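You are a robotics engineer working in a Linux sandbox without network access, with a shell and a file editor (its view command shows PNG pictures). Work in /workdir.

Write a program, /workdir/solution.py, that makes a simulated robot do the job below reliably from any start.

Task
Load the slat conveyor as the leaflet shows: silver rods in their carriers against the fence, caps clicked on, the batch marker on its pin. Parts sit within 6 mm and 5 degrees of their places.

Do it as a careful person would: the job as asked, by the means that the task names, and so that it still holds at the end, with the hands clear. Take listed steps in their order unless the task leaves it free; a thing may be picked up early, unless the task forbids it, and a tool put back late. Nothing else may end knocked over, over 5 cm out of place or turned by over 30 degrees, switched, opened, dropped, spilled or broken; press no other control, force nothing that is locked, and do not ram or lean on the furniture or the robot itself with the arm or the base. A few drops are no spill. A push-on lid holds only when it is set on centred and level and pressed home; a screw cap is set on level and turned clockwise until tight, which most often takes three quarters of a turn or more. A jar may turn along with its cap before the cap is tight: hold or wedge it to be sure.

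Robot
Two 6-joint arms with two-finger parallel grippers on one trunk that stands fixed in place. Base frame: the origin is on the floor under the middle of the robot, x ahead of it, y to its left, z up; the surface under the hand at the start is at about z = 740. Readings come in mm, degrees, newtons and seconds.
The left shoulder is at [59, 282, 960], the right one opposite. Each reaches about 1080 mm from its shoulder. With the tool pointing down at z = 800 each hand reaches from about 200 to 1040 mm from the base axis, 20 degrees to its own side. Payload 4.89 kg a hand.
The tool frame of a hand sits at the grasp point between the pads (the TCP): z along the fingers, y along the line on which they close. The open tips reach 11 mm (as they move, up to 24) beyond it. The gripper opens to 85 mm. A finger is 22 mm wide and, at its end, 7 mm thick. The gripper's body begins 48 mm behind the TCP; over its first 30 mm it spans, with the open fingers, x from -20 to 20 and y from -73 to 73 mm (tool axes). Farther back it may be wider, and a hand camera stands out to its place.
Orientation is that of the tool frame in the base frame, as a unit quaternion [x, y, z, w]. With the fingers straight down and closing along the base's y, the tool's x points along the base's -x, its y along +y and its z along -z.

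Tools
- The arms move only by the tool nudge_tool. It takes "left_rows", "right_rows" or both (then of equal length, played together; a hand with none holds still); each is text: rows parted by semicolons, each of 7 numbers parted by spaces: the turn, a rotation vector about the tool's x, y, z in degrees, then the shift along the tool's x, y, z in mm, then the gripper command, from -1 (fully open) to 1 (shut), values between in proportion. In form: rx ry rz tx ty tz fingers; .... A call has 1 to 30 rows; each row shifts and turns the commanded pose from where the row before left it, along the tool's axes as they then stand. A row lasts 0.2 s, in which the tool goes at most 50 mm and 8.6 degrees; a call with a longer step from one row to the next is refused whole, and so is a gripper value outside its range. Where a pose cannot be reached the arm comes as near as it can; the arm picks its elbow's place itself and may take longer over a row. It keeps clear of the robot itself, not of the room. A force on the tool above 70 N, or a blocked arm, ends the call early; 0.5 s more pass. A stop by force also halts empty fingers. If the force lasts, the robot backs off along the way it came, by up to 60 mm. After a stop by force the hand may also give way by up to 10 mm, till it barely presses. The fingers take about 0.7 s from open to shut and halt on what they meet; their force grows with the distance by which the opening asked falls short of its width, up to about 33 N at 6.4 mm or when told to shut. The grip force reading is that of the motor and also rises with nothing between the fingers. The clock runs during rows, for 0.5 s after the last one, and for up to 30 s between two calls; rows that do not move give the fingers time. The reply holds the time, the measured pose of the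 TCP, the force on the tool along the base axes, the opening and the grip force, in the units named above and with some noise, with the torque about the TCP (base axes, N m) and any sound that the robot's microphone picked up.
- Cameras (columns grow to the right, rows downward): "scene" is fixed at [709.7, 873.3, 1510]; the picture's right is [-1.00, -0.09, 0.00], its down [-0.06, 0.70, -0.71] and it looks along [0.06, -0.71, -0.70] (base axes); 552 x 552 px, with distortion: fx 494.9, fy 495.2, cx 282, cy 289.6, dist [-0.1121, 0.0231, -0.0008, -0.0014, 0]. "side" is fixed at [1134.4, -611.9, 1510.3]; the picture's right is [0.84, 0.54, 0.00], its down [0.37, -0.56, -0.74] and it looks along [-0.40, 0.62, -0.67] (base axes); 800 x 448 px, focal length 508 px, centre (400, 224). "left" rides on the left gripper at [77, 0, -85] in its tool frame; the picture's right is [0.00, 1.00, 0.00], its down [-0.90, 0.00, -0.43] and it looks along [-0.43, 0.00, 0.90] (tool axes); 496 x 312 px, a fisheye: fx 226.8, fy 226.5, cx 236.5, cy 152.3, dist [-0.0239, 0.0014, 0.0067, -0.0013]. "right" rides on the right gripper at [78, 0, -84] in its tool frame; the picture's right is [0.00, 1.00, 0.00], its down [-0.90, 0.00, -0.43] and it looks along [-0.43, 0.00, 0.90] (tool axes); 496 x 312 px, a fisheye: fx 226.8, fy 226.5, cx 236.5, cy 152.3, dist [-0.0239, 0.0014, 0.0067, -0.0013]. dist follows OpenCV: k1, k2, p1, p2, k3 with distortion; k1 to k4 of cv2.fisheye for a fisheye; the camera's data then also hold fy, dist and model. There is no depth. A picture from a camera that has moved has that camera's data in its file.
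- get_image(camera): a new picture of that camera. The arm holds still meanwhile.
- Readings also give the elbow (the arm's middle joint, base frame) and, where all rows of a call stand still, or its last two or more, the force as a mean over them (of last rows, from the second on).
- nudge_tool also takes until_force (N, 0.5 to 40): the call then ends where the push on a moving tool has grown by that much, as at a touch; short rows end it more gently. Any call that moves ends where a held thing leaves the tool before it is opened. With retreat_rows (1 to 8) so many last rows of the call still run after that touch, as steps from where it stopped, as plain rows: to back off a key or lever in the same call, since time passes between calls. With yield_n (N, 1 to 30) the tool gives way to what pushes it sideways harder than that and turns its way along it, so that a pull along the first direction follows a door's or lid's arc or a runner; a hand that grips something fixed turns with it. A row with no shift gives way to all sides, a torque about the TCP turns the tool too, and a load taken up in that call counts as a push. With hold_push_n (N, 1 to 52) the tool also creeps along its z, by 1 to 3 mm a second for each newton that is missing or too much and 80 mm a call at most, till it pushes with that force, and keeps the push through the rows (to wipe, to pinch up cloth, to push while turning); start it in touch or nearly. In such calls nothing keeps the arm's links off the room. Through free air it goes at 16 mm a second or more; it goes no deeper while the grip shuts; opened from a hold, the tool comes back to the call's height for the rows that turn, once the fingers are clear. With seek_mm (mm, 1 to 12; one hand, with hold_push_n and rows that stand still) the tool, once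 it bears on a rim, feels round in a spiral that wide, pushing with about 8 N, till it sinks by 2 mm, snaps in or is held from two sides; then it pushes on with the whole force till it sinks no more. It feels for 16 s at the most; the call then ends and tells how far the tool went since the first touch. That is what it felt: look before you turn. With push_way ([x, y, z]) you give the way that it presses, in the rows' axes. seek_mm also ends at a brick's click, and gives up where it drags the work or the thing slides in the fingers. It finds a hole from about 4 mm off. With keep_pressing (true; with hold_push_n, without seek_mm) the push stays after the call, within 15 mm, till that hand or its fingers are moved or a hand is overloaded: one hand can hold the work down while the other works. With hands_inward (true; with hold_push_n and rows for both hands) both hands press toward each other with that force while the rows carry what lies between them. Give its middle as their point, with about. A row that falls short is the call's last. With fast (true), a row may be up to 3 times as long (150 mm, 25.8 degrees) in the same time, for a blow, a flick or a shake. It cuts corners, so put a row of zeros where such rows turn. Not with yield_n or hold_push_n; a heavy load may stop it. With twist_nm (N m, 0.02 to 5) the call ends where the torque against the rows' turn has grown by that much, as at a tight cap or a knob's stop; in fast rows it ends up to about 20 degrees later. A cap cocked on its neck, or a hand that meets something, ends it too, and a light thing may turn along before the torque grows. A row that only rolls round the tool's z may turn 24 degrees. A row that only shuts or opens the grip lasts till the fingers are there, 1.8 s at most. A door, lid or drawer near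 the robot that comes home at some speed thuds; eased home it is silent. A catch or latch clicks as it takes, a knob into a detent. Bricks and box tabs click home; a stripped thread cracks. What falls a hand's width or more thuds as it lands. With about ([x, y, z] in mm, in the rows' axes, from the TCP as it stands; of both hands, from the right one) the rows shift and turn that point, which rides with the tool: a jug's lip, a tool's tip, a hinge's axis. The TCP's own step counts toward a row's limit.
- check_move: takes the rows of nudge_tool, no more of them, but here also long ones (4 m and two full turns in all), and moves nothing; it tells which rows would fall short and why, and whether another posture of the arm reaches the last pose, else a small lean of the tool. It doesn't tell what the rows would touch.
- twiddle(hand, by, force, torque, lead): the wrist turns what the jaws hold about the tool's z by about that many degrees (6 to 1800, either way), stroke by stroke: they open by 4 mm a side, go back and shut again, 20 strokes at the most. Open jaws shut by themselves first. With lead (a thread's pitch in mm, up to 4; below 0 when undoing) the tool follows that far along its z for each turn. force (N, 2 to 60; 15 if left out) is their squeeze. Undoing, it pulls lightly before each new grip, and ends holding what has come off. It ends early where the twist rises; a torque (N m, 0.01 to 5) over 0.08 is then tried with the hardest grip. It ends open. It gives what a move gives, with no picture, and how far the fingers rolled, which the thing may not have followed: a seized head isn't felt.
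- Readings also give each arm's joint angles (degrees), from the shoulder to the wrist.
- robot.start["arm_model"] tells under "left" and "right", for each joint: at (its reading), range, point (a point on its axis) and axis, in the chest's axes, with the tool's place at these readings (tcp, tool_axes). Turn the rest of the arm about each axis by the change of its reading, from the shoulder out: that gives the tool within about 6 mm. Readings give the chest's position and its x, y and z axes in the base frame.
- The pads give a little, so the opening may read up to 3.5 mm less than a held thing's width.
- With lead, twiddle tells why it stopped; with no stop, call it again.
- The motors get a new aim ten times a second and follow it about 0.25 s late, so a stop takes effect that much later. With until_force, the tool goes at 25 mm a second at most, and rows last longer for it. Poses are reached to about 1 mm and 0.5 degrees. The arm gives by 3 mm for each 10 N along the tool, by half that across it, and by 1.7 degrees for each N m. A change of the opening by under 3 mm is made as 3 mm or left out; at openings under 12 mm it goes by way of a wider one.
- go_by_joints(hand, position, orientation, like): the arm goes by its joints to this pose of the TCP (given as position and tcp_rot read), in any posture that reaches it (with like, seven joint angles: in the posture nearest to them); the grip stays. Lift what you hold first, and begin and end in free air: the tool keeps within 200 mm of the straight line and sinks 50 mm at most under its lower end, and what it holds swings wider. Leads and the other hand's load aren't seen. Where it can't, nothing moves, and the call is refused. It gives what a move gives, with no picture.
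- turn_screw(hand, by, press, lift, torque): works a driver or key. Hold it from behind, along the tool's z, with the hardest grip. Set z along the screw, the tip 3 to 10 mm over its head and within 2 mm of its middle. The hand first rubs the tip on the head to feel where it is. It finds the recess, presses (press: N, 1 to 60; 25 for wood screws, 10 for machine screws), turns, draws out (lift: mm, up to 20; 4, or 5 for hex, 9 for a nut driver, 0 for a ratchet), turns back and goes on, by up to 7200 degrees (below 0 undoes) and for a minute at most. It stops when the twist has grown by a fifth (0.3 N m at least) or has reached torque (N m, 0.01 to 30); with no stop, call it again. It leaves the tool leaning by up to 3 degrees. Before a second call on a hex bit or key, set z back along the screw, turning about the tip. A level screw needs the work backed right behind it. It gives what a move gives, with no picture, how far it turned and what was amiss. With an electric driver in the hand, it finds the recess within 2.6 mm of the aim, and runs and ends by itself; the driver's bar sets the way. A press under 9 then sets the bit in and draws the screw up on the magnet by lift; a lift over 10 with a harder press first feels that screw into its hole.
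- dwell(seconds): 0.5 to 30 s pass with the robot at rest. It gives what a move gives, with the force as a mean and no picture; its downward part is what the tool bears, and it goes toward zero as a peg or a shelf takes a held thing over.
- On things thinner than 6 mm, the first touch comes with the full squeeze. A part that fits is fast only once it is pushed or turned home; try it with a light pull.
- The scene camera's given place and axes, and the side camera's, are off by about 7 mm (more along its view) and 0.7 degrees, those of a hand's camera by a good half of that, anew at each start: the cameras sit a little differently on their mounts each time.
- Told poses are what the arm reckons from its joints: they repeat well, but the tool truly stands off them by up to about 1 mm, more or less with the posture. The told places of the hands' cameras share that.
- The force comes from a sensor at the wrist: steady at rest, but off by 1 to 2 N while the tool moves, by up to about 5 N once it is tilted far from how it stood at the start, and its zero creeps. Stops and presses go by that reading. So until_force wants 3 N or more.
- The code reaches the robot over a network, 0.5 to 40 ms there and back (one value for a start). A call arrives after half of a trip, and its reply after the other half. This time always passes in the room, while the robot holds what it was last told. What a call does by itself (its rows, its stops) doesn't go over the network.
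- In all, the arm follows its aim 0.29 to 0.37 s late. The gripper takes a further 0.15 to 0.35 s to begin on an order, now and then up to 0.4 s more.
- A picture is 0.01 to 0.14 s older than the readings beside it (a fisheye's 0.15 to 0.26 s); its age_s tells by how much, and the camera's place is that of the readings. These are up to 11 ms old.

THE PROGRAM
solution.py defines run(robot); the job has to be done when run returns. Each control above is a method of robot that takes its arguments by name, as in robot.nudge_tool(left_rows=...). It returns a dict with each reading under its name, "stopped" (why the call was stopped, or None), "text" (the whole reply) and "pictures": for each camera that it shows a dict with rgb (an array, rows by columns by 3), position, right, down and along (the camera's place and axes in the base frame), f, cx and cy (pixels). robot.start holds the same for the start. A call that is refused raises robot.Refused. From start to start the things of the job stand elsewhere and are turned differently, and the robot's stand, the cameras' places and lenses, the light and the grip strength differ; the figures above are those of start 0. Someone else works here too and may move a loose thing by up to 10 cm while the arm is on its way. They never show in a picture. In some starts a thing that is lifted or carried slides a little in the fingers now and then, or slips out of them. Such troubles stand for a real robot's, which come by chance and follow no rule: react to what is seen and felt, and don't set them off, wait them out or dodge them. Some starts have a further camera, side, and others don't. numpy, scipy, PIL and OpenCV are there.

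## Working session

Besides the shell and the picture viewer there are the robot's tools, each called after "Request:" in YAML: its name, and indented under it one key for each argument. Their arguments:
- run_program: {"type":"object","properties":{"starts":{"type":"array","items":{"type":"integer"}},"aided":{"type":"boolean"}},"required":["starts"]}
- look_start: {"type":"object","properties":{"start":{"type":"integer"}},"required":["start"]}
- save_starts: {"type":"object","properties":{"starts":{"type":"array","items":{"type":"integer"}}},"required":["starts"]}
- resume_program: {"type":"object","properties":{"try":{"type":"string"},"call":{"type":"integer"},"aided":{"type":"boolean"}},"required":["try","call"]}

Start 0 reads:
time: 0.0
left_position: [652.3, 282.6, 1089.7]
left_tcp_rot: [0.0, 1.0, 0.0, 0.001]
left_force: [0.0, 0.0, 0.0]
left_ft_torque: [0.0, 0.0, 0.0]
left_width: 85.3
left_gripper_force: 0.1
left_joint angles: [0.3, 14.0, 0.0, 82.0, 96.1, 90.0, 0.4]
left_elbow: [163.1, 412.1, 1371.9]
right_position: [613.3, -371.1, 1070.1]
right_tcp_rot: [0.0, 1.0, -0.001, 0.0]
right_force: [0.0, 0.0, 0.0]
right_ft_torque: [0.0, 0.0, 0.0]
right_width: 85.3
right_gripper_force: 0.1
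right_joint angles: [-8.8, 7.2, 0.0, 93.0, 100.3, 90.1, -8.9]
right_elbow: [114.0, -420.9, 1381.9]
chest position: [0.0, -0.1, 960.1]
chest axes: [[1.0, 0.0, 0.0], [0.0, 1.0, 0.0], [0.0, 0.0, 1.0]]
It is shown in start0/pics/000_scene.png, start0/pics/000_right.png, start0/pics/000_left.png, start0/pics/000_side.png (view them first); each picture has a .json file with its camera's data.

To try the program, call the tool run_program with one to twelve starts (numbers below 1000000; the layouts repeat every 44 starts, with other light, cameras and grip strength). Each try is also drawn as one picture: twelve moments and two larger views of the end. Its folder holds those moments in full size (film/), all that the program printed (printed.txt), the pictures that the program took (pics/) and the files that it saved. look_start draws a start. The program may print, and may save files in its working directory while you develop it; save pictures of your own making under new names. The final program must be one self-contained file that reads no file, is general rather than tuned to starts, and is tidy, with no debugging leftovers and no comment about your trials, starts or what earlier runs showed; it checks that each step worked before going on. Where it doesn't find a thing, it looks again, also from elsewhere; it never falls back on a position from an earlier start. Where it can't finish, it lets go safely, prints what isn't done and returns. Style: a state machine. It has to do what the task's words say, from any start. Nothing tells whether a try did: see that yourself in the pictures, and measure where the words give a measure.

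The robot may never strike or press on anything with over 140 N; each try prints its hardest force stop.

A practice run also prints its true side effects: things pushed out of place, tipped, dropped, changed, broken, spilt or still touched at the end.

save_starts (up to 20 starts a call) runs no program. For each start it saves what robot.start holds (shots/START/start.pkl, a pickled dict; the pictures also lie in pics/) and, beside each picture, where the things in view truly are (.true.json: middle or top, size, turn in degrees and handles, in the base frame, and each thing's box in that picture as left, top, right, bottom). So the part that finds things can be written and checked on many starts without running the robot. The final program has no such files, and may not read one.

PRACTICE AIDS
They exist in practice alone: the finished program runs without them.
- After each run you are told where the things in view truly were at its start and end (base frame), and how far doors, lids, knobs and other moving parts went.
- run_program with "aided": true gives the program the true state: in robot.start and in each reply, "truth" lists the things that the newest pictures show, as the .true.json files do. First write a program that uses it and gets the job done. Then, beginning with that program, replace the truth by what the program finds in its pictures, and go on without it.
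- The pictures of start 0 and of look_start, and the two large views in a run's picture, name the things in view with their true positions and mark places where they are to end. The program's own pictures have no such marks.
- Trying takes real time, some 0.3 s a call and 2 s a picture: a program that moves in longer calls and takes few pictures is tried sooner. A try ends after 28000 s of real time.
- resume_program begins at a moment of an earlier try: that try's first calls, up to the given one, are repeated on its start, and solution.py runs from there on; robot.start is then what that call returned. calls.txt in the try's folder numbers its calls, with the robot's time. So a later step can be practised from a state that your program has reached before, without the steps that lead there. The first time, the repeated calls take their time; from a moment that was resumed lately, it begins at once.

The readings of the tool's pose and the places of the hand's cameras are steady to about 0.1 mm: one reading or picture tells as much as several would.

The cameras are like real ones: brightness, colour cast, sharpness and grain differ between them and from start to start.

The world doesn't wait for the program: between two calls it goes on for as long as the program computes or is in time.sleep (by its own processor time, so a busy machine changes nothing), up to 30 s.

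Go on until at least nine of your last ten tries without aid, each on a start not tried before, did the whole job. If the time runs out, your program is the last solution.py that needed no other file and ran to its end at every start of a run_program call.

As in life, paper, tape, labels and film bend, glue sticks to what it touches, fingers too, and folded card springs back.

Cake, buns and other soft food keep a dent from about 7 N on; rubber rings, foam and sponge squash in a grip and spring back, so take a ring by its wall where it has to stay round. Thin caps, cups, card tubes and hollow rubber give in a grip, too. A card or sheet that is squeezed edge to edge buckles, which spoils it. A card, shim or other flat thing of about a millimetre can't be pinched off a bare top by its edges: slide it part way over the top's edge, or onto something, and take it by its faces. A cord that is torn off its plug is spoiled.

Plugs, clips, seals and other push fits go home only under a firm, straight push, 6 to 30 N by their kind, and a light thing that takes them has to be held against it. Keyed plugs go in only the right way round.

```bash
cd /workdir; ls -laR . | head -50; cat start0/pics/*.json; nproc; free -g; python3 -c "import cv2, numpy, scipy; print(cv2.__version__, numpy.__version__, scipy.__version__)"
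```

```text
.:
total 16
drwxr-xr-x  4 agent agent 4096 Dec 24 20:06 .
drwxr-xr-x 22 root  root  4096 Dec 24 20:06 ..
drwxr-xr-x  2 agent agent 4096 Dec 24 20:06 pics
drwxr-xr-x  3 agent agent 4096 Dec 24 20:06 start0

./pics:
total 8
drwxr-xr-x 2 agent agent 4096 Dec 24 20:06 .
drwxr-xr-x 4 agent agent 4096 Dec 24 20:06 ..

./start0:
total 12
drwxr-xr-x 3 agent agent 4096 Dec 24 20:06 .
drwxr-xr-x 4 agent agent 4096 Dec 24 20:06 ..
drwxr-xr-x 2 agent agent 4096 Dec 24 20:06 pics

./start0/pics:
total 1472
drwxr-xr-x 2 agent agent   4096 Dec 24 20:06 .
drwxr-xr-x 3 agent agent   4096 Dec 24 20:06 ..
-rw-r--r-- 1 agent agent    269 Jan  1  1970 000_left.json
-rw-r--r-- 1 agent agent 220153 Jan  1  1970 000_left.png
-rw-r--r-- 1 agent agent    273 Jan  1  1970 000_right.json
-rw-r--r-- 1 agent agent 204159 Jan  1  1970 000_right.png
-rw-r--r-- 1 agent agent    276 Jan  1  1970 000_scene.json
-rw-r--r-- 1 agent agent 468123 Jan  1  1970 000_scene.png
-rw-r--r-- 1 agent agent    197 Jan  1  1970 000_side.json
-rw-r--r-- 1 agent agent 583836 Jan  1  1970 000_side.png
{"position": [575.9, 282.9, 1173.5], "right": [-0.0015, 1.0, 0.0004], "down": [0.9021, 0.0012, 0.4315], "along": [0.4315, 0.001, -0.9021], "f": 226.8, "cx": 236.5, "cy": 152.3, "fy": 226.5, "dist": [-0.0239, 0.0014, 0.0067, -0.0013], "model": "fisheye", "age_s": 0.212}{"position": [534.7, -370.7, 1154.3], "right": [-0.0007, 1.0, -0.0026], "down": [0.9026, 0.0017, 0.4306], "along": [0.4306, -0.0021, -0.9026], "f": 226.8, "cx": 236.5, "cy": 152.3, "fy": 226.5, "dist": [-0.0239, 0.0014, 0.0067, -0.0013], "model": "fisheye", "age_s": 0.186}{"position": [709.7, 873.3, 1510.0], "right": [-0.9961, -0.0887, 0.0], "down": [-0.0624, 0.7009, -0.7105], "along": [0.063, -0.7077, -0.7037], "f": 494.9, "cx": 282.0, "cy": 289.6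, "fy": 495.2, "dist": [-0.1121, 0.0231, -0.0008, -0.0014, 0], "model": "radial", "age_s": 0.064}{"position": [1134.4, -611.9, 1510.3], "right": [0.8392, 0.5438, 0.0], "down": [0.3652, -0.5636, -0.7409], "along": [-0.4029, 0.6218, -0.6716], "f": 507.6, "cx": 400.0, "cy": 224.0, "age_s": 0.057}2
               total        used        free      shared  buff/cache   available
Mem:               3           0           3           0           0           3
Swap:              0           0           0
4.12.0 2.3.5 1.16.1
```

View /workdir/start0/pics/000_scene.png

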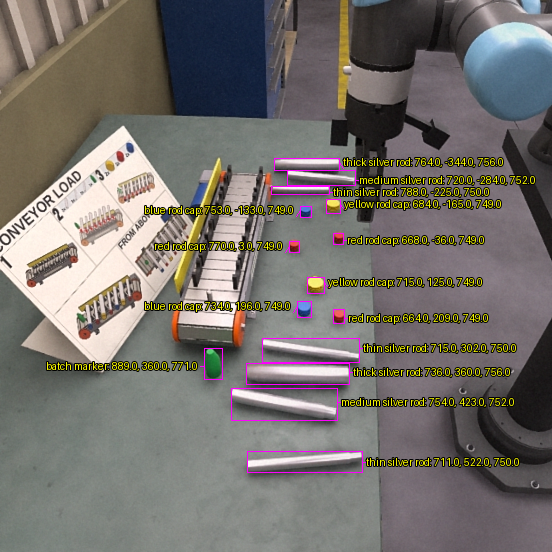

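View /workdir/start0/pics/000_right.png

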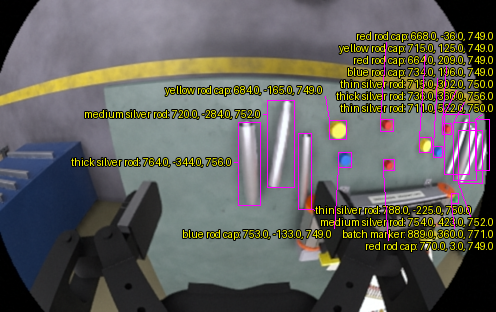

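View /workdir/start0/pics/000_left.png

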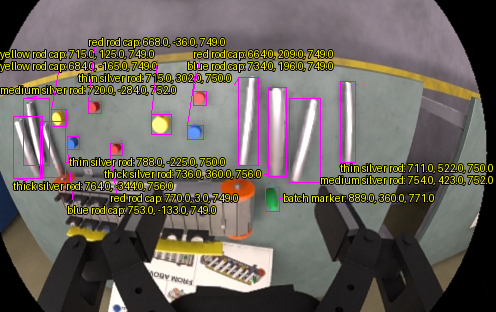

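View /workdir/start0/pics/000_side.png

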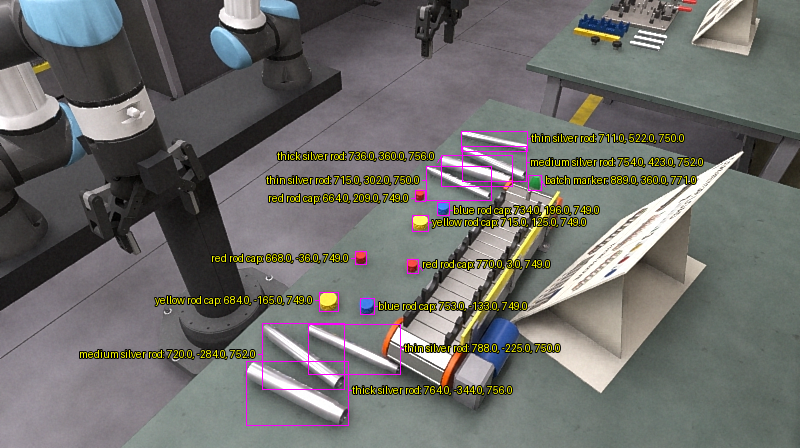

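Request:
save_starts:
  starts: [0,1,2,3,4,5,6,7,8,9,10,11,12,13,14,15,16,17,18,19]

```text
shots/0: start.pkl, pics/000_scene.true.json, pics/000_right.true.json, pics/000_left.true.json, pics/000_side.true.json
shots/1: start.pkl, pics/000_scene.true.json, pics/000_right.true.json, pics/000_left.true.json, pics/000_side.true.json
shots/2: start.pkl, pics/000_scene.true.json, pics/000_right.true.json, pics/000_left.true.json, pics/000_side.true.json
shots/3: start.pkl, pics/000_scene.true.json, pics/000_right.true.json, pics/000_left.true.json, pics/000_side.true.json
shots/4: start.pkl, pics/000_scene.true.json, pics/000_right.true.json, pics/000_left.true.json, pics/000_side.true.json
shots/5: start.pkl, pics/000_scene.true.json, pics/000_right.true.json, pics/000_left.true.json, pics/000_side.true.json
shots/6: start.pkl, pics/000_scene.true.json, pics/000_right.true.json, pics/000_left.true.json, pics/000_side.true.json
shots/7: start.pkl, pics/000_scene.true.json, pics/000_right.true.json, pics/000_left.true.json, pics/000_side.true.json
shots/8: start.pkl, pics/000_scene.true.json, pics/000_right.true.json, pics/000_left.true.json, pics/000_side.true.json
shots/9: start.pkl, pics/000_scene.true.json, pics/000_right.true.json, pics/000_left.true.json, pics/000_side.true.json
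shots/10: start.pkl, pics/000_scene.true.json, pics/000_right.true.json, pics/000_left.true.json, pics/000_side.true.json
shots/11: start.pkl, pics/000_scene.true.json, pics/000_right.true.json, pics/000_left.true.json, pics/000_side.true.json
shots/12: start.pkl, pics/000_scene.true.json, pics/000_right.true.json, pics/000_left.true.json, pics/000_side.true.json
shots/13: start.pkl, pics/000_scene.true.json, pics/000_right.true.json, pics/000_left.true.json, pics/000_side.true.json
shots/14: start.pkl, pics/000_scene.true.json, pics/000_right.true.json, pics/000_left.true.json, pics/000_side.true.json
shots/15: start.pkl, pics/000_scene.true.json, pics/000_right.true.json, pics/000_left.true.json, pics/000_side.true.json
shots/16: start.pkl, pics/000_scene.true.json, pics/000_right.true.json, pics/000_left.true.json, pics/000_side.true.json
shots/17: start.pkl, pics/000_scene.true.json, pics/000_right.true.json, pics/000_left.true.json, pics/000_side.true.json
shots/18: start.pkl, pics/000_scene.true.json, pics/000_right.true.json, pics/000_left.true.json, pics/000_side.true.json
shots/19: start.pkl, pics/000_scene.true.json, pics/000_right.true.json, pics/000_left.true.json, pics/000_side.true.json
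```

Request:
look_start:
  start: 1

```text
time: 0.0
left_position: [551.9, 96.5, 1133.6]
left_tcp_rot: [0.0, 1.0, 0.0, 0.0]
left_force: [0.0, 0.0, 0.0]
left_ft_torque: [0.0, 0.0, 0.0]
left_width: 85.1
left_gripper_force: 0.1
left_joint angles: [20.2, 11.0, 0.0, 79.2, 90.2, 90.0, 20.2]
left_elbow: [133.8, 385.0, 1377.0]
right_position: [600.9, -351.4, 1086.9]
right_tcp_rot: [0.0, 1.0, 0.0, -0.001]
right_force: [0.0, 0.0, 0.0]
right_ft_torque: [0.0, 0.0, 0.0]
right_width: 85.1
right_gripper_force: 0.1
right_joint angles: [-7.0, 5.5, 0.0, 92.5, 97.9, 90.0, -7.0]
right_elbow: [101.0, -417.9, 1382.9]
chest position: [-0.0, 0.1, 959.8]
chest axes: [[1.0, 0.0, 0.0], [0.0, 1.0, 0.0], [0.0, 0.0, 1.0]]
pictures: runs/002_start1/pics/000_scene.png, runs/002_start1/pics/000_right.png, runs/002_start1/pics/000_left.png, runs/002_start1/pics/000_side.png
```

```bash
cd /workdir; ls -R shots/0 runs; cat shots/0/pics/000_scene.true.json; echo; python3 -c "
import pickle
d=pickle.load(open('shots/0/start.pkl','rb'))
for k,v in d.items():
    if k=='pictures':
        for c,p in v.items(): print(c,{a:(b if a!='rgb' else b.shape) for a,b in p.items()})
    else: print(k,repr(v))
"
```

```text
runs:
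002_start1

runs/002_start1:
pics

runs/002_start1/pics:
000_left.json
000_left.png
000_right.json
000_right.png
000_scene.json
000_scene.png
000_side.json
000_side.png

shots/0:
pics
start.pkl

shots/0/pics:
000_left.json
000_left.png
000_left.true.json
000_right.json
000_right.png
000_right.true.json
000_scene.json
000_scene.png
000_scene.true.json
000_side.json
000_side.png
000_side.true.json
{"time_s": 0.0, "things": [{"name": "medium silver rod", "centre": [720.0, -284.0, 752.0], "size": [25.0, 25.0, 180.0], "yaw": -95.0, "tilt": 90, "foot_top_z": [740.0, 765.0], "box": [287, 170, 355, 185]}, {"name": "thin silver rod", "centre": [711.0, 522.0, 750.0], "size": [20.0, 20.0, 180.0], "yaw": -80.0, "tilt": 90, "foot_top_z": [740.0, 760.0], "box": [247, 451, 362, 472]}, {"name": "thick silver rod", "centre": [736.0, 360.0, 756.0], "size": [32.0, 32.0, 180.0], "yaw": 94.0, "tilt": 90, "foot_top_z": [740.0, 772.0], "box": [246, 363, 349, 384]}, {"name": "thin silver rod", "centre": [788.0, -225.0, 750.0], "size": [20.0, 20.0, 180.0], "yaw": 95.0, "tilt": 90, "foot_top_z": [740.0, 760.0], "box": [271, 186, 329, 194]}, {"name": "medium silver rod", "centre": [754.0, 423.0, 752.0], "size": [25.0, 25.0, 180.0], "yaw": -97.0, "tilt": 90, "foot_top_z": [740.0, 765.0], "box": [231, 388, 337, 420]}, {"name": "thick silver rod", "centre": [764.0, -344.0, 756.0], "size": [32.0, 32.0, 180.0], "yaw": 95.0, "tilt": 90, "foot_top_z": [740.0, 772.0], "box": [274, 158, 339, 170]}, {"name": "thin silver rod", "centre": [715.0, 302.0, 750.0], "size": [20.0, 20.0, 180.0], "yaw": -95.0, "tilt": 90, "foot_top_z": [740.0, 760.0], "box": [262, 338, 359, 362]}, {"name": "batch marker", "centre": [889.0, 360.0, 771.0], "size": [28.0, 28.0, 62.0], "yaw": -72.0, "tilt": 0, "foot_top_z": [740.0, 802.0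], "box": [204, 348, 222, 379]}, {"name": "blue rod cap", "centre": [734.0, 196.0, 749.0], "size": [27.0, 27.0, 18.0], "yaw": 105.0, "tilt": 0, "foot_top_z": [740.0, 758.0], "box": [297, 301, 311, 317]}, {"name": "red rod cap", "centre": [770.0, 3.0, 749.0], "size": [22.0, 22.0, 18.0], "yaw": -161.0, "tilt": 0, "foot_top_z": [740.0, 758.0], "box": [289, 241, 299, 252]}, {"name": "yellow rod cap", "centre": [684.0, -165.0, 749.0], "size": [34.0, 34.0, 18.0], "yaw": 45.0, "tilt": 0, "foot_top_z": [740.0, 758.0], "box": [326, 199, 340, 213]}, {"name": "red rod cap", "centre": [664.0, 209.0, 749.0], "size": [22.0, 22.0, 18.0], "yaw": -9.0, "tilt": 0, "foot_top_z": [740.0, 758.0], "box": [333, 309, 344, 323]}, {"name": "blue rod cap", "centre": [753.0, -133.0, 749.0], "size": [27.0, 27.0, 18.0], "yaw": -115.0, "tilt": 0, "foot_top_z": [740.0, 758.0], "box": [300, 206, 311, 217]}, {"name": "yellow rod cap", "centre": [715.0, 125.0, 749.0], "size": [34.0, 34.0, 18.0], "yaw": 29.0, "tilt": 0, "foot_top_z": [740.0, 758.0], "box": [307, 277, 324, 293]}, {"name": "red rod cap", "centre": [668.0, -36.0, 749.0], "size": [22.0, 22.0, 18.0], "yaw": 85.0, "tilt": 0, "foot_top_z": [740.0, 758.0], "box": [333, 233, 343, 244]}]}
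stopped None
text 'time: 0.0\nleft_position: [652.3, 282.6, 1089.7]\nleft_tcp_rot: [0.0, 1.0, 0.0, 0.001]\nleft_force: [0.0, 0.0, 0.0]\nleft_ft_torque: [0.0, 0.0, 0.0]\nleft_width: 85.3\nleft_gripper_force: 0.1\nleft_joint angles: [0.3, 14.0, 0.0, 82.0, 96.1, 90.0, 0.4]\nleft_elbow: [163.1, 412.1, 1371.9]\nright_position: [613.3, -371.1, 1070.1]\nright_tcp_rot: [0.0, 1.0, -0.001, 0.0]\nright_force: [0.0, 0.0, 0.0]\nright_ft_torque: [0.0, 0.0, 0.0]\nright_width: 85.3\nright_gripper_force: 0.1\nright_joint angles: [-8.8, 7.2, 0.0, 93.0, 100.3, 90.1, -8.9]\nright_elbow: [114.0, -420.9, 1381.9]\nchest position: [0.0, -0.1, 960.1]\nchest axes: [[1.0, 0.0, 0.0], [0.0, 1.0, 0.0], [0.0, 0.0, 1.0]]'
time 0.0
left_position [652.3, 282.6, 1089.7]
left_tcp_rot [0.0, 1.0, 0.0, 0.001]
left_force [0.0, 0.0, 0.0]
left_ft_torque [0.0, 0.0, 0.0]
left_width 85.3
left_gripper_force 0.1
left_joint angles [0.3, 14.0, 0.0, 82.0, 96.1, 90.0, 0.4]
left_elbow [163.1, 412.1, 1371.9]
right_position [613.3, -371.1, 1070.1]
right_tcp_rot [0.0, 1.0, -0.001, 0.0]
right_force [0.0, 0.0, 0.0]
right_ft_torque [0.0, 0.0, 0.0]
right_width 85.3
right_gripper_force 0.1
right_joint angles [-8.8, 7.2, 0.0, 93.0, 100.3, 90.1, -8.9]
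right_elbow [114.0, -420.9, 1381.9]
chest position [0.0, -0.1, 960.1]
chest axes [[1.0, 0.0, 0.0], [0.0, 1.0, 0.0], [0.0, 0.0, 1.0]]
scene {'position': array([ 709.7,  873.3, 1510. ]), 'right': array([-0.9961, -0.0887,  0.    ]), 'down': array([-0.0624,  0.7009, -0.7105]), 'along': array([ 0.063 , -0.7077, -0.7037]), 'f': 494.9, 'cx': 282.0, 'cy': 289.6, 'fy': 495.2, 'dist': array([-0.1121,  0.0231, -0.0008, -0.0014,  0.    ]), 'model': 'radial', 'age_s': 0.064, 'rgb': (552, 552, 3)}
right {'position': array([ 534.7, -370.7, 1154.3]), 'right': array([-7.0e-04,  1.0e+00, -2.6e-03]), 'down': array([0.9026, 0.0017, 0.4306]), 'along': array([ 0.4306, -0.0021, -0.9026]), 'f': 226.8, 'cx': 236.5, 'cy': 152.3, 'fy': 226.5, 'dist': array([-0.0239,  0.0014,  0.0067, -0.0013]), 'model': 'fisheye', 'age_s': 0.186, 'rgb': (312, 496, 3)}
left {'position': array([ 575.9,  282.9, 1173.5]), 'right': array([-1.5e-03,  1.0e+00,  4.0e-04]), 'down': array([0.9021, 0.0012, 0.4315]), 'along': array([ 0.4315,  0.001 , -0.9021]), 'f': 226.8, 'cx': 236.5, 'cy': 152.3, 'fy': 226.5, 'dist': array([-0.0239,  0.0014,  0.0067, -0.0013]), 'model': 'fisheye', 'age_s': 0.212, 'rgb': (312, 496, 3)}
side {'position': array([1134.4, -611.9, 1510.3]), 'right': array([0.8392, 0.5438, 0.    ]), 'down': array([ 0.3652, -0.5636, -0.7409]), 'along': array([-0.4029,  0.6218, -0.6716]), 'f': 507.6, 'cx': 400.0, 'cy': 224.0, 'age_s': 0.057, 'rgb': (448, 800, 3)}
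arm_model {'left': {'at': [0.34, 13.99, 0.0, 82.0, 96.08, 90.02, 0.38], 'range': [[-170.0, 170.0], [-95.0, 112.0], [0.0, 0.0], [2.0, 164.0], [-66.0, 273.0], [-170.0, 170.0], [-175.0, 175.0]], 'point': [[60.0, 420.0, 0.0], [59.2, 282.0, 0.0], [59.2, 282.0, 0.0], [162.7, 412.4, 412.4], [552.6, 410.1, 371.5], [551.8, 283.1, 371.5], [652.0, 282.5, 271.6]], 'axis': [[0.0, 0.0, -1.0], [0.0059, 1.0, 0.0], [0.0, 0.0, 0.0], [0.0059, 1.0, 0.0], [-0.0059, -1.0, 0.0], [1.0, -0.0059, 0.0015], [-0.0015, -0.0003, 1.0]], 'slides': [False, False, False, False, False, False, False], 'tcp': [652.2, 282.6, 129.6], 'tool_axes': [[-1.0, -0.0008, -0.0015], [-0.0008, 1.0, 0.0003], [0.0015, 0.0003, -1.0]]}, 'right': {'at': [-8.84, 7.18, 0.0, 93.05, 100.29, 90.14, -8.87], 'range': [[-170.0, 170.0], [-95.0, 112.0], [0.0, 0.0], [2.0, 164.0], [-66.0, 273.0], [-170.0, 170.0], [-175.0, 175.0]], 'point': [[60.0, -420.0, 0.0], [81.2, -283.6, 0.0], [81.2, -283.6, 0.0], [113.5, -421.2, 421.7], [494.7, -480.6, 352.1], [514.3, -355.1, 352.1], [613.1, -370.7, 252.2]], 'axis': [[0.0, 0.0, 1.0], [0.1537, 0.9881, 0.0], [0.0, 0.0, 0.0], [0.1537, 0.9881, 0.0], [-0.1537, -0.9881, 0.0], [-0.9881, 0.1537, -0.0012], [0.0008, -0.0026, -1.0]], 'slides': [False, False, False, False, False, False, False], 'tcp': [613.3, -371.1, 110.2], 'tool_axes': [[-1.0, -0.0005, -0.0008], [-0.0005, 1.0, -0.0026], [0.0008, -0.0026, -1.0]]}}
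```

View /workdir/runs/002_start1/pics/000_scene.png

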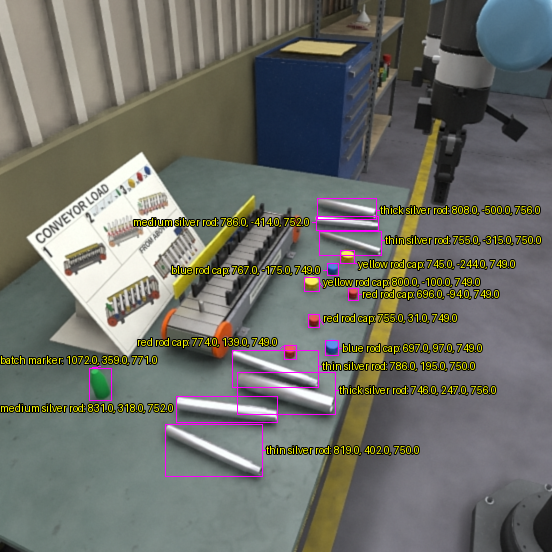

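```bash
cd /workdir; mkdir -p w; cat > w/mont.py <<'E'
import sys,cv2,numpy as np,os
def mont(files,cols,out,scale=1.0,labels=None):
    ims=[cv2.imread(f) if isinstance(f,str) else f for f in files]
    ims=[cv2.resize(i,None,fx=scale,fy=scale,interpolation=cv2.INTER_CUBIC if scale>1 else cv2.INTER_AREA) for i in ims]
    h=max(i.shape[0] for i in ims);w=max(i.shape[1] for i in ims)
    rows=(len(ims)+cols-1)//cols
    M=np.zeros((rows*h,cols*w,3),np.uint8)
    for k,i in enumerate(ims):
        r,c=divmod(k,cols);M[r*h:r*h+i.shape[0],c*w:c*w+i.shape[1]]=i
        if labels: cv2.putText(M,str(labels[k]),(c*w+4,r*h+16),0,0.55,(0,255,255),2)
    cv2.imwrite(out,M)
E
python3 -c "
import sys;sys.path.insert(0,'w')
from mont import *
mont([f'shots/{i}/pics/000_scene.png' for i in range(12)],4,'w/m1.png',0.9,list(range(12)))
import json
for i in range(20):
    t=json.load(open(f'shots/{i}/pics/000_scene.true.json'))['things']
    from collections import Counter
    print(i,dict(Counter(x['name'] for x in t)), sorted(set((x['name'],tuple(x['size'])) for x in t))[:0], min(x['foot_top_z'][0] for x in t))
"
```

```text
0 {'medium silver rod': 2, 'thin silver rod': 3, 'thick silver rod': 2, 'batch marker': 1, 'blue rod cap': 2, 'red rod cap': 3, 'yellow rod cap': 2} [] 740.0
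1 {'medium silver rod': 2, 'thin silver rod': 3, 'thick silver rod': 2, 'batch marker': 1, 'blue rod cap': 2, 'red rod cap': 3, 'yellow rod cap': 2} [] 740.0
2 {'medium silver rod': 2, 'thin silver rod': 3, 'thick silver rod': 2, 'batch marker': 1, 'blue rod cap': 2, 'red rod cap': 3, 'yellow rod cap': 2} [] 740.0
3 {'medium silver rod': 2, 'thin silver rod': 3, 'thick silver rod': 2, 'batch marker': 1, 'blue rod cap': 2, 'red rod cap': 3, 'yellow rod cap': 2} [] 740.0
4 {'medium silver rod': 2, 'thin silver rod': 3, 'thick silver rod': 2, 'batch marker': 1, 'blue rod cap': 2, 'red rod cap': 3, 'yellow rod cap': 2} [] 740.0
5 {'medium silver rod': 2, 'thin silver rod': 3, 'thick silver rod': 2, 'batch marker': 1, 'blue rod cap': 2, 'red rod cap': 3, 'yellow rod cap': 2} [] 740.0
6 {'medium silver rod': 2, 'thin silver rod': 3, 'thick silver rod': 2, 'batch marker': 1, 'blue rod cap': 2, 'red rod cap': 3, 'yellow rod cap': 2} [] 740.0
7 {'medium silver rod': 2, 'thin silver rod': 3, 'thick silver rod': 2, 'batch marker': 1, 'blue rod cap': 2, 'red rod cap': 3, 'yellow rod cap': 2} [] 740.0
8 {'medium silver rod': 2, 'thin silver rod': 3, 'thick silver rod': 2, 'batch marker': 1, 'blue rod cap': 2, 'red rod cap': 3, 'yellow rod cap': 2} [] 740.0
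9 {'medium silver rod': 2, 'thin silver rod': 3, 'thick silver rod': 2, 'batch marker': 1, 'blue rod cap': 2, 'red rod cap': 3, 'yellow rod cap': 2} [] 740.0
10 {'medium silver rod': 2, 'thin silver rod': 3, 'thick silver rod': 2, 'batch marker': 1, 'blue rod cap': 2, 'red rod cap': 3, 'yellow rod cap': 2} [] 740.0
11 {'medium silver rod': 2, 'thin silver rod': 3, 'thick silver rod': 2, 'batch marker': 1, 'blue rod cap': 2, 'red rod cap': 3, 'yellow rod cap': 2} [] 740.0
12 {'medium silver rod': 2, 'thin silver rod': 3, 'thick silver rod': 2, 'batch marker': 1, 'blue rod cap': 2, 'red rod cap': 3, 'yellow rod cap': 2} [] 740.0
13 {'medium silver rod': 2, 'thin silver rod': 3, 'thick silver rod': 2, 'batch marker': 1, 'blue rod cap': 2, 'red rod cap': 3, 'yellow rod cap': 2} [] 740.0
14 {'medium silver rod': 2, 'thin silver rod': 3, 'thick silver rod': 2, 'batch marker': 1, 'blue rod cap': 2, 'red rod cap': 3, 'yellow rod cap': 2} [] 740.0
15 {'medium silver rod': 2, 'thin silver rod': 3, 'thick silver rod': 2, 'batch marker': 1, 'blue rod cap': 2, 'red rod cap': 3, 'yellow rod cap': 2} [] 740.0
16 {'medium silver rod': 2, 'thin silver rod': 3, 'thick silver rod': 2, 'batch marker': 1, 'blue rod cap': 2, 'red rod cap': 3, 'yellow rod cap': 2} [] 740.0
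17 {'medium silver rod': 2, 'thin silver rod': 3, 'thick silver rod': 2, 'batch marker': 1, 'blue rod cap': 2, 'red rod cap': 3, 'yellow rod cap': 2} [] 740.0
18 {'medium silver rod': 2, 'thin silver rod': 3, 'thick silver rod': 2, 'batch marker': 1, 'blue rod cap': 2, 'red rod cap': 3, 'yellow rod cap': 2} [] 740.0
19 {'medium silver rod': 2, 'thin silver rod': 3, 'thick silver rod': 2, 'batch marker': 1, 'blue rod cap': 2, 'red rod cap': 3, 'yellow rod cap': 2} [] 740.0
```

View /workdir/w/m1.png

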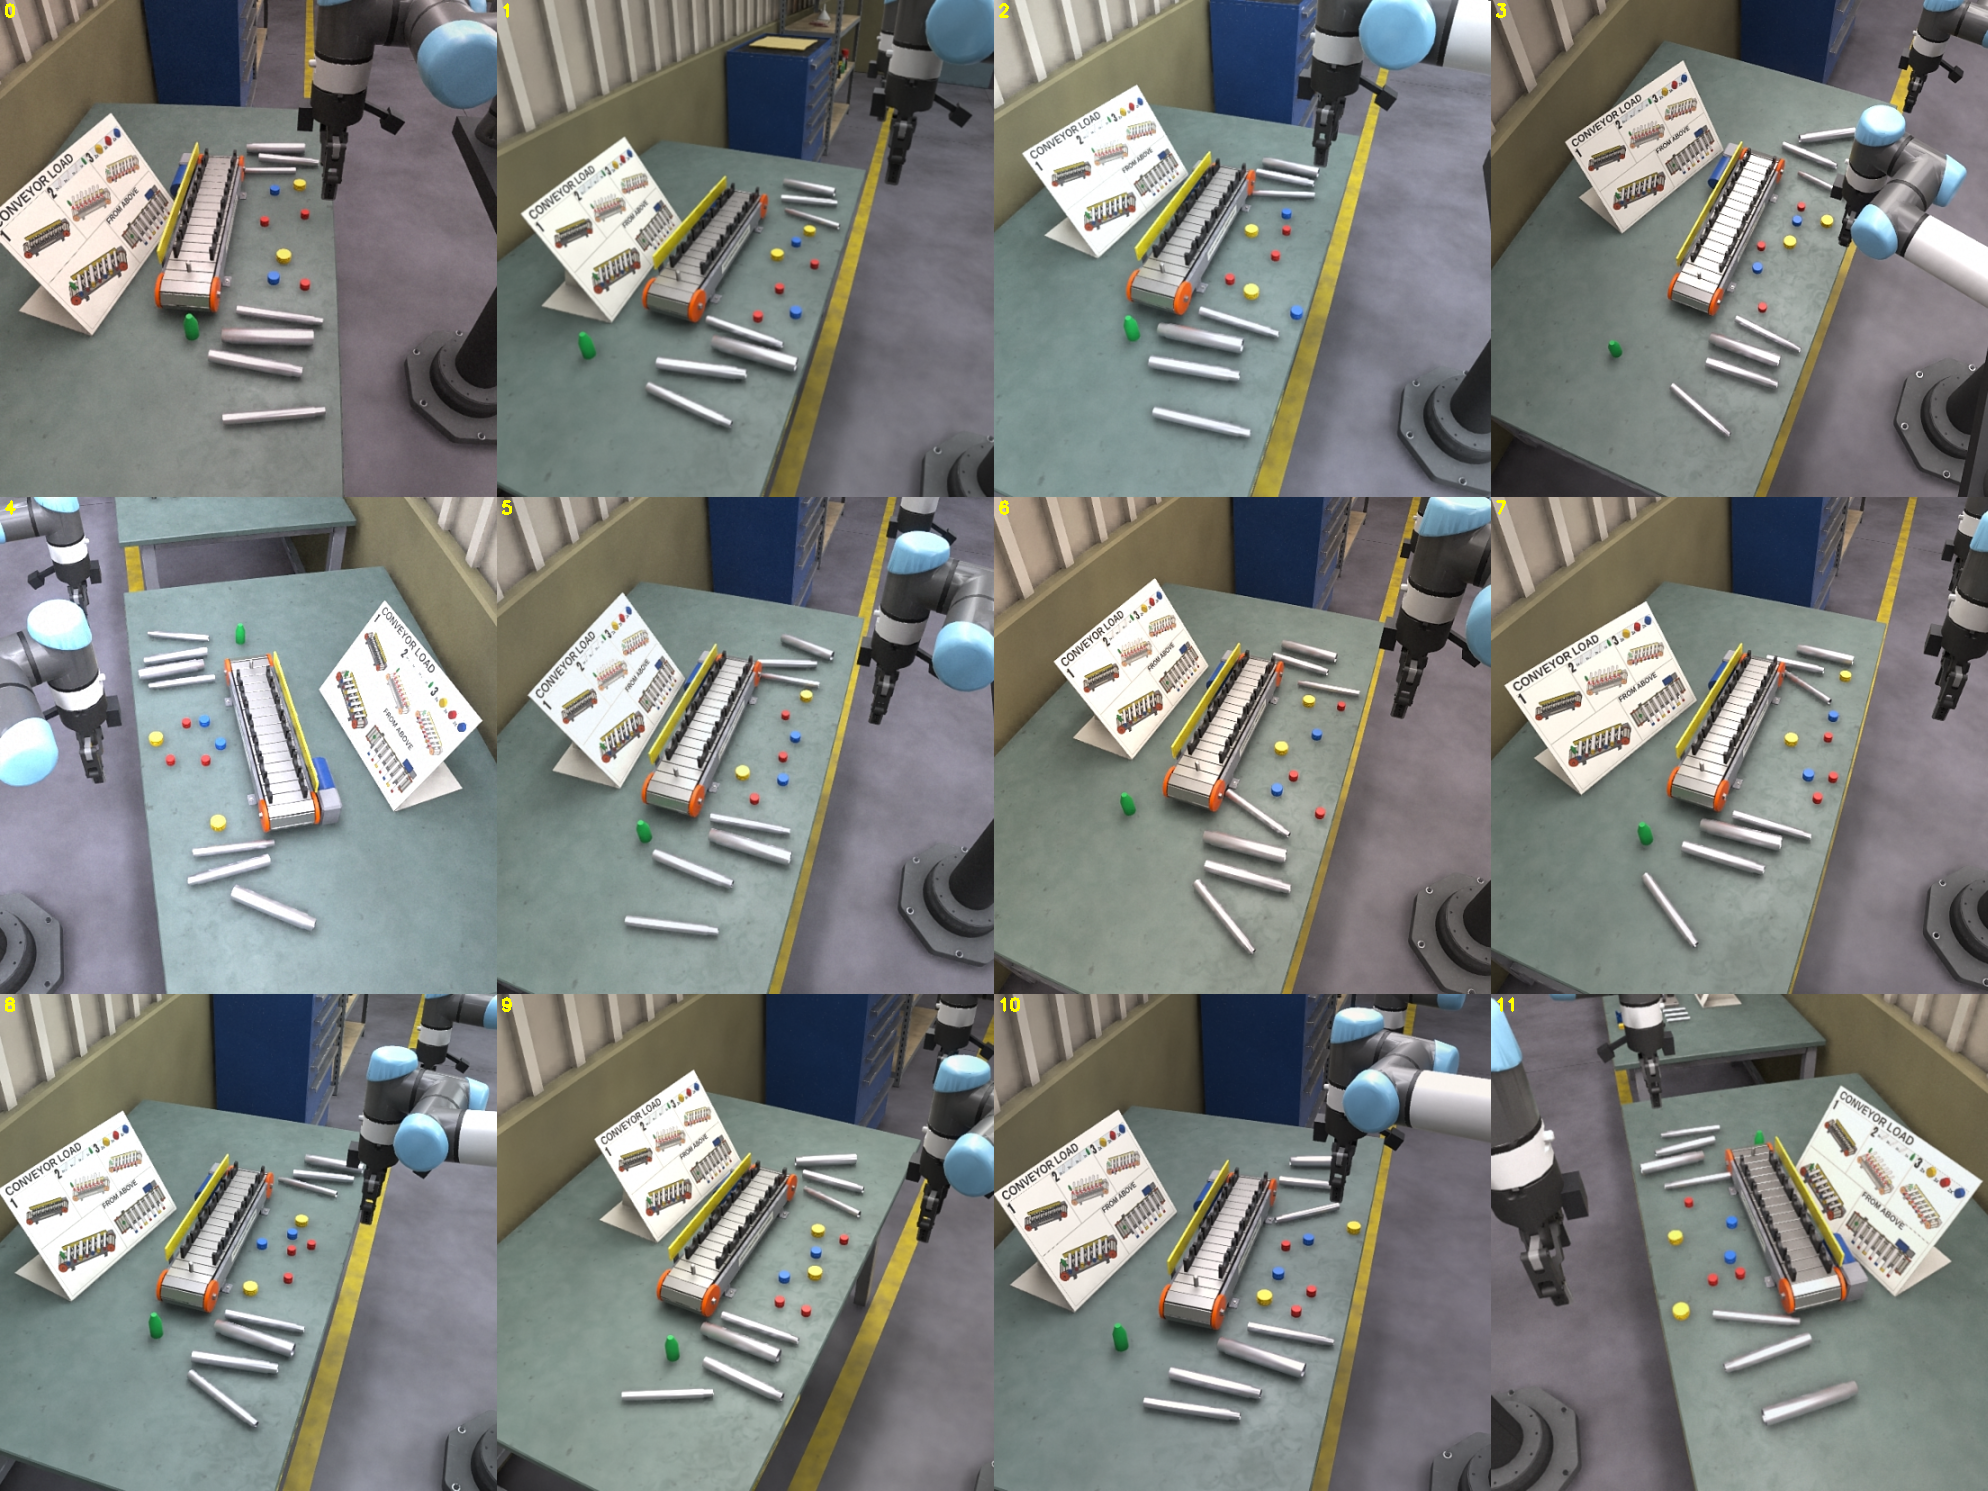

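```bash
cd /workdir; python3 -c "
import sys;sys.path.insert(0,'w')
from mont import *
a=cv2.imread('shots/0/pics/000_scene.png')[110:390,0:290]
b=cv2.imread('shots/4/pics/000_scene.png')[100:380,240:552]
mont([a,b],2,'w/m1.png',3.2)
import json,pickle
import numpy as np
for i in range(20):
    d=pickle.load(open(f'shots/{i}/start.pkl','rb'))
    print(i,list(d['pictures']),d['left_position'],d['right_position'],d['pictures']['scene']['position'],d['pictures']['left']['f'],d['pictures']['left'].get('model'),d['pictures']['left']['rgb'].shape,d['chest position'], d['pictures']['left']['position']-d['left_position'])
for i in range(20):
    t=json.load(open(f'shots/{i}/pics/000_scene.true.json'))['things']
    print(i,[(x['name'][:5],int(x['centre'][0]),int(x['centre'][1]),int(x['yaw'])) for x in t if 'silver' in x['name'] or 'marker' in x['name']])
"
```

```text
0 ['scene', 'right', 'left', 'side'] [652.3, 282.6, 1089.7] [613.3, -371.1, 1070.1] [ 709.7  873.3 1510. ] 226.8 fisheye (312, 496, 3) [0.0, -0.1, 960.1] [-76.4   0.3  83.8]
1 ['scene', 'right', 'left', 'side'] [551.9, 96.5, 1133.6] [600.9, -351.4, 1086.9] [ 559.1  791.5 1427.8] 226.8 fisheye (312, 496, 3) [-0.0, 0.1, 959.8] [-77.4  -1.   83.8]
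2 ['scene', 'right', 'left', 'side'] [603.0, 213.2, 1128.1] [601.7, -326.6, 1137.8] [ 515.1  885.1 1497.5] 226.8 fisheye (312, 496, 3) [-0.1, -0.2, 960.0] [-76.1  -0.8  83.6]
3 ['scene', 'right', 'left', 'side'] [590.8, 113.1, 1103.7] [557.2, -337.2, 1088.9] [ 566.8  806.5 2028.7] 226.8 fisheye (312, 496, 3) [0.0, -0.0, 960.1] [-75.9   0.9  83.6]
4 ['scene', 'right', 'left', 'side'] [522.7, 329.6, 1070.0] [546.5, -124.0, 1116.8] [ 673.3 -781.2 1890.6] 226.8 fisheye (312, 496, 3) [0.0, 0.1, 960.1] [-77.7  -0.1  83.8]
5 ['scene', 'right', 'left', 'side'] [523.3, 201.5, 1055.1] [521.8, -205.0, 1110.9] [ 564.8  843.6 1609.7] 226.8 fisheye (312, 496, 3) [0.1, -0.2, 959.9] [-78.    0.5  83.7]
6 ['scene', 'right', 'left', 'side'] [532.9, 174.0, 1125.9] [540.2, -365.8, 1041.4] [ 577.6  763.  1576.2] 226.8 fisheye (312, 496, 3) [0.0, 0.1, 960.0] [-76.1   0.7  83.9]
7 ['scene', 'right', 'left', 'side'] [527.4, 188.8, 1112.2] [509.6, -233.9, 1089.7] [ 654.5  839.1 1601.7] 226.8 fisheye (312, 496, 3) [0.0, -0.1, 960.0] [-75.7  -0.1  84. ]
8 ['scene', 'right', 'left', 'side'] [588.7, 175.6, 1063.9] [530.2, -353.9, 1053.3] [ 541.3 1090.2 1704.4] 226.8 fisheye (312, 496, 3) [0.1, 0.1, 960.0] [-76.1   0.1  83.8]
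9 ['scene', 'right', 'left', 'side'] [540.7, 148.9, 1084.7] [614.8, -272.8, 1138.1] [ 472.3 1038.7 1761.4] 226.8 fisheye (312, 496, 3) [-0.2, 0.0, 959.9] [-77.9   0.2  83.6]
10 ['scene', 'right', 'left', 'side'] [588.4, 108.6, 1089.0] [564.7, -384.4, 1068.9] [ 494.1 1031.3 1663.8] 226.8 fisheye (312, 496, 3) [-0.0, -0.1, 960.2] [-78.    0.   83.8]
11 ['scene', 'right', 'left', 'side'] [669.4, 260.7, 1056.3] [495.6, -260.5, 1135.5] [ 608.8 -648.2 1544.9] 226.8 fisheye (312, 496, 3) [-0.0, 0.1, 960.1] [-75.8  -0.3  84.2]
12 ['scene', 'right', 'left', 'side'] [636.1, 253.2, 1076.5] [570.6, -223.2, 1107.1] [ 630.2 -525.2 1697.2] 226.8 fisheye (312, 496, 3) [-0.0, 0.1, 960.1] [-77.7  -0.5  83.9]
13 ['scene', 'right', 'left', 'side'] [538.5, 156.0, 1119.4] [527.0, -353.7, 1142.1] [ 612.1 -887.3 1459. ] 226.8 fisheye (312, 496, 3) [0.1, -0.0, 960.0] [-76.3  -0.5  83.7]
14 ['scene', 'right', 'left', 'side'] [534.6, 168.5, 1058.3] [526.6, -277.9, 1061.6] [ 591.9  687.1 1741.2] 226.8 fisheye (312, 496, 3) [0.0, 0.0, 959.9] [-77.2   0.8  83.9]
15 ['scene', 'right', 'left', 'side'] [628.3, 184.9, 1072.8] [577.4, -409.5, 1068.7] [ 411.4  834.1 1476.8] 226.8 fisheye (312, 496, 3) [-0.0, -0.0, 959.9] [-78.2  -0.7  83.7]
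16 ['scene', 'right', 'left', 'side'] [646.7, 230.9, 1090.0] [695.5, -341.6, 1039.0] [1226.4 -528.  1545.2] 226.8 fisheye (312, 496, 3) [-0.1, 0.1, 960.0] [-76.1   0.6  84.2]
17 ['scene', 'right', 'left', 'side'] [546.3, 124.7, 1111.0] [517.3, -215.7, 1067.1] [ 597.4 -834.8 1444.2] 226.8 fisheye (312, 496, 3) [-0.0, -0.0, 960.1] [-77.2  -0.5  84.1]
18 ['scene', 'right', 'left', 'side'] [635.0, 216.7, 1074.0] [625.1, -282.9, 1096.0] [ 373.4  867.  1498.9] 226.8 fisheye (312, 496, 3) [-0.1, 0.1, 959.8] [-76.8   0.9  83.9]
19 ['scene', 'right', 'left', 'side'] [609.3, 146.3, 1067.3] [607.6, -392.2, 1070.2] [ 662.4 -609.9 1715. ] 226.8 fisheye (312, 496, 3) [0.1, -0.1, 960.1] [-76.8   1.   84.2]
0 [('mediu', 720, -284, -95), ('thin ', 711, 522, -80), ('thick', 736, 360, 94), ('thin ', 788, -225, 95), ('mediu', 754, 423, -97), ('thick', 764, -344, 95), ('thin ', 715, 302, -95), ('batch', 889, 360, -72)]
1 [('mediu', 786, -414, -81), ('thin ', 819, 402, -97), ('thick', 746, 247, 90), ('thin ', 755, -315, 78), ('mediu', 831, 318, -79), ('thick', 808, -500, 86), ('thin ', 786, 195, -95), ('batch', 1072, 359, 174)]
2 [('mediu', 771, -229, -92), ('thin ', 711, 571, -84), ('thick', 784, 400, 95), ('thin ', 755, -149, 105), ('mediu', 767, 472, -82), ('thick', 770, -290, 86), ('thin ', 723, 334, -93), ('batch', 925, 433, 152)]
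3 [('mediu', 793, -351, -96), ('thin ', 779, 494, -108), ('thick', 740, 315, 91), ('thin ', 714, -260, 80), ('mediu', 723, 374, -87), ('thick', 769, -452, 124), ('thin ', 702, 253, -97), ('batch', 1032, 439, 18)]
4 [('mediu', 753, -187, -84), ('thin ', 738, 593, -108), ('thick', 703, 449, 93), ('thin ', 774, -133, 87), ('mediu', 720, 505, -87), ('thick', 827, -292, 55), ('thin ', 725, 400, -90), ('batch', 915, 547, -8)]
5 [('mediu', 785, -242, -74), ('thin ', 801, 602, -79), ('thick', 709, 394, 88), ('thin ', 763, -170, 93), ('mediu', 806, 479, -95), ('thick', 746, -342, 74), ('thin ', 725, 338, -85), ('batch', 937, 434, -43)]
6 [('mediu', 812, -337, -97), ('thin ', 739, 476, -121), ('thick', 754, 320, 94), ('thin ', 705, -256, 94), ('mediu', 724, 384, -87), ('thick', 804, -410, 85), ('thin ', 757, 227, -111), ('batch', 1038, 316, -18)]
7 [('mediu', 880, -279, -90), ('thin ', 905, 554, -122), ('thick', 831, 348, 94), ('thin ', 823, -192, 62), ('mediu', 847, 413, -89), ('thick', 805, -360, 89), ('thin ', 775, 300, -90), ('batch', 1023, 424, 0)]
8 [('mediu', 770, -368, -83), ('thin ', 793, 466, -114), ('thick', 779, 300, 84), ('thin ', 804, -305, 82), ('mediu', 797, 375, -83), ('thick', 753, -443, 89), ('thin ', 772, 243, -88), ('batch', 989, 342, -75)]
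9 [('mediu', 867, -346, -91), ('thin ', 924, 471, -62), ('thick', 851, 293, 89), ('thin ', 841, -260, 75), ('mediu', 804, 376, -95), ('thick', 921, -435, 120), ('thin ', 831, 236, -90), ('batch', 967, 376, -50)]
10 [('mediu', 714, -397, -85), ('thin ', 782, 408, -84), ('thick', 691, 256, 82), ('thin ', 699, -259, 127), ('mediu', 759, 341, -91), ('thick', 710, -520, 106), ('thin ', 648, 175, -89), ('batch', 975, 293, 19)]
11 [('mediu', 780, -235, -84), ('thin ', 784, 556, -92), ('thick', 704, 410, 95), ('thin ', 782, -149, 68), ('mediu', 753, 480, -83), ('thick', 823, -355, 92), ('thin ', 756, 317, -90), ('batch', 963, 423, -30)]
12 [('mediu', 745, -223, -91), ('thin ', 700, 572, -119), ('thick', 793, 402, 86), ('thin ', 708, -166, 82), ('mediu', 735, 476, -92), ('thick', 748, -336, 121), ('thin ', 741, 275, -76), ('batch', 1047, 417, -9)]
13 [('mediu', 839, -418, -115), ('thin ', 747, 423, -102), ('thick', 721, 260, 85), ('thin ', 775, -312, 74), ('mediu', 711, 328, -83), ('thick', 815, -535, 80), ('thin ', 698, 206, -86), ('batch', 895, 348, -25)]
14 [('mediu', 777, -275, -109), ('thin ', 778, 574, -88), ('thick', 684, 415, 83), ('thin ', 676, -181, 91), ('mediu', 702, 481, -93), ('thick', 789, -383, 89), ('thin ', 647, 349, -91), ('batch', 817, 390, -134)]
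15 [('mediu', 745, -338, -88), ('thin ', 855, 510, -103), ('thick', 745, 308, 85), ('thin ', 758, -285, 85), ('mediu', 757, 383, -87), ('thick', 831, -444, 125), ('thin ', 720, 231, -90), ('batch', 1066, 314, -133)]
16 [('mediu', 723, -361, -112), ('thin ', 655, 449, -64), ('thick', 707, 306, 83), ('thin ', 708, -265, 84), ('mediu', 692, 368, -87), ('thick', 764, -454, 89), ('thin ', 679, 246, -89), ('batch', 863, 310, -77)]
17 [('mediu', 812, -345, -90), ('thin ', 813, 503, -118), ('thick', 703, 302, 88), ('thin ', 763, -231, 117), ('mediu', 805, 376, -91), ('thick', 723, -427, 66), ('thin ', 733, 223, -96), ('batch', 851, 307, 69)]
18 [('mediu', 665, -278, -90), ('thin ', 686, 531, -55), ('thick', 656, 355, 87), ('thin ', 752, -221, 90), ('mediu', 651, 424, -89), ('thick', 714, -358, 80), ('thin ', 655, 296, -92), ('batch', 898, 361, -152)]
19 [('mediu', 782, -348, -100), ('thin ', 735, 482, -70), ('thick', 680, 304, 94), ('thin ', 727, -274, 84), ('mediu', 662, 384, -88), ('thick', 729, -440, 112), ('thin ', 705, 237, -85), ('batch', 884, 342, -137)]
```

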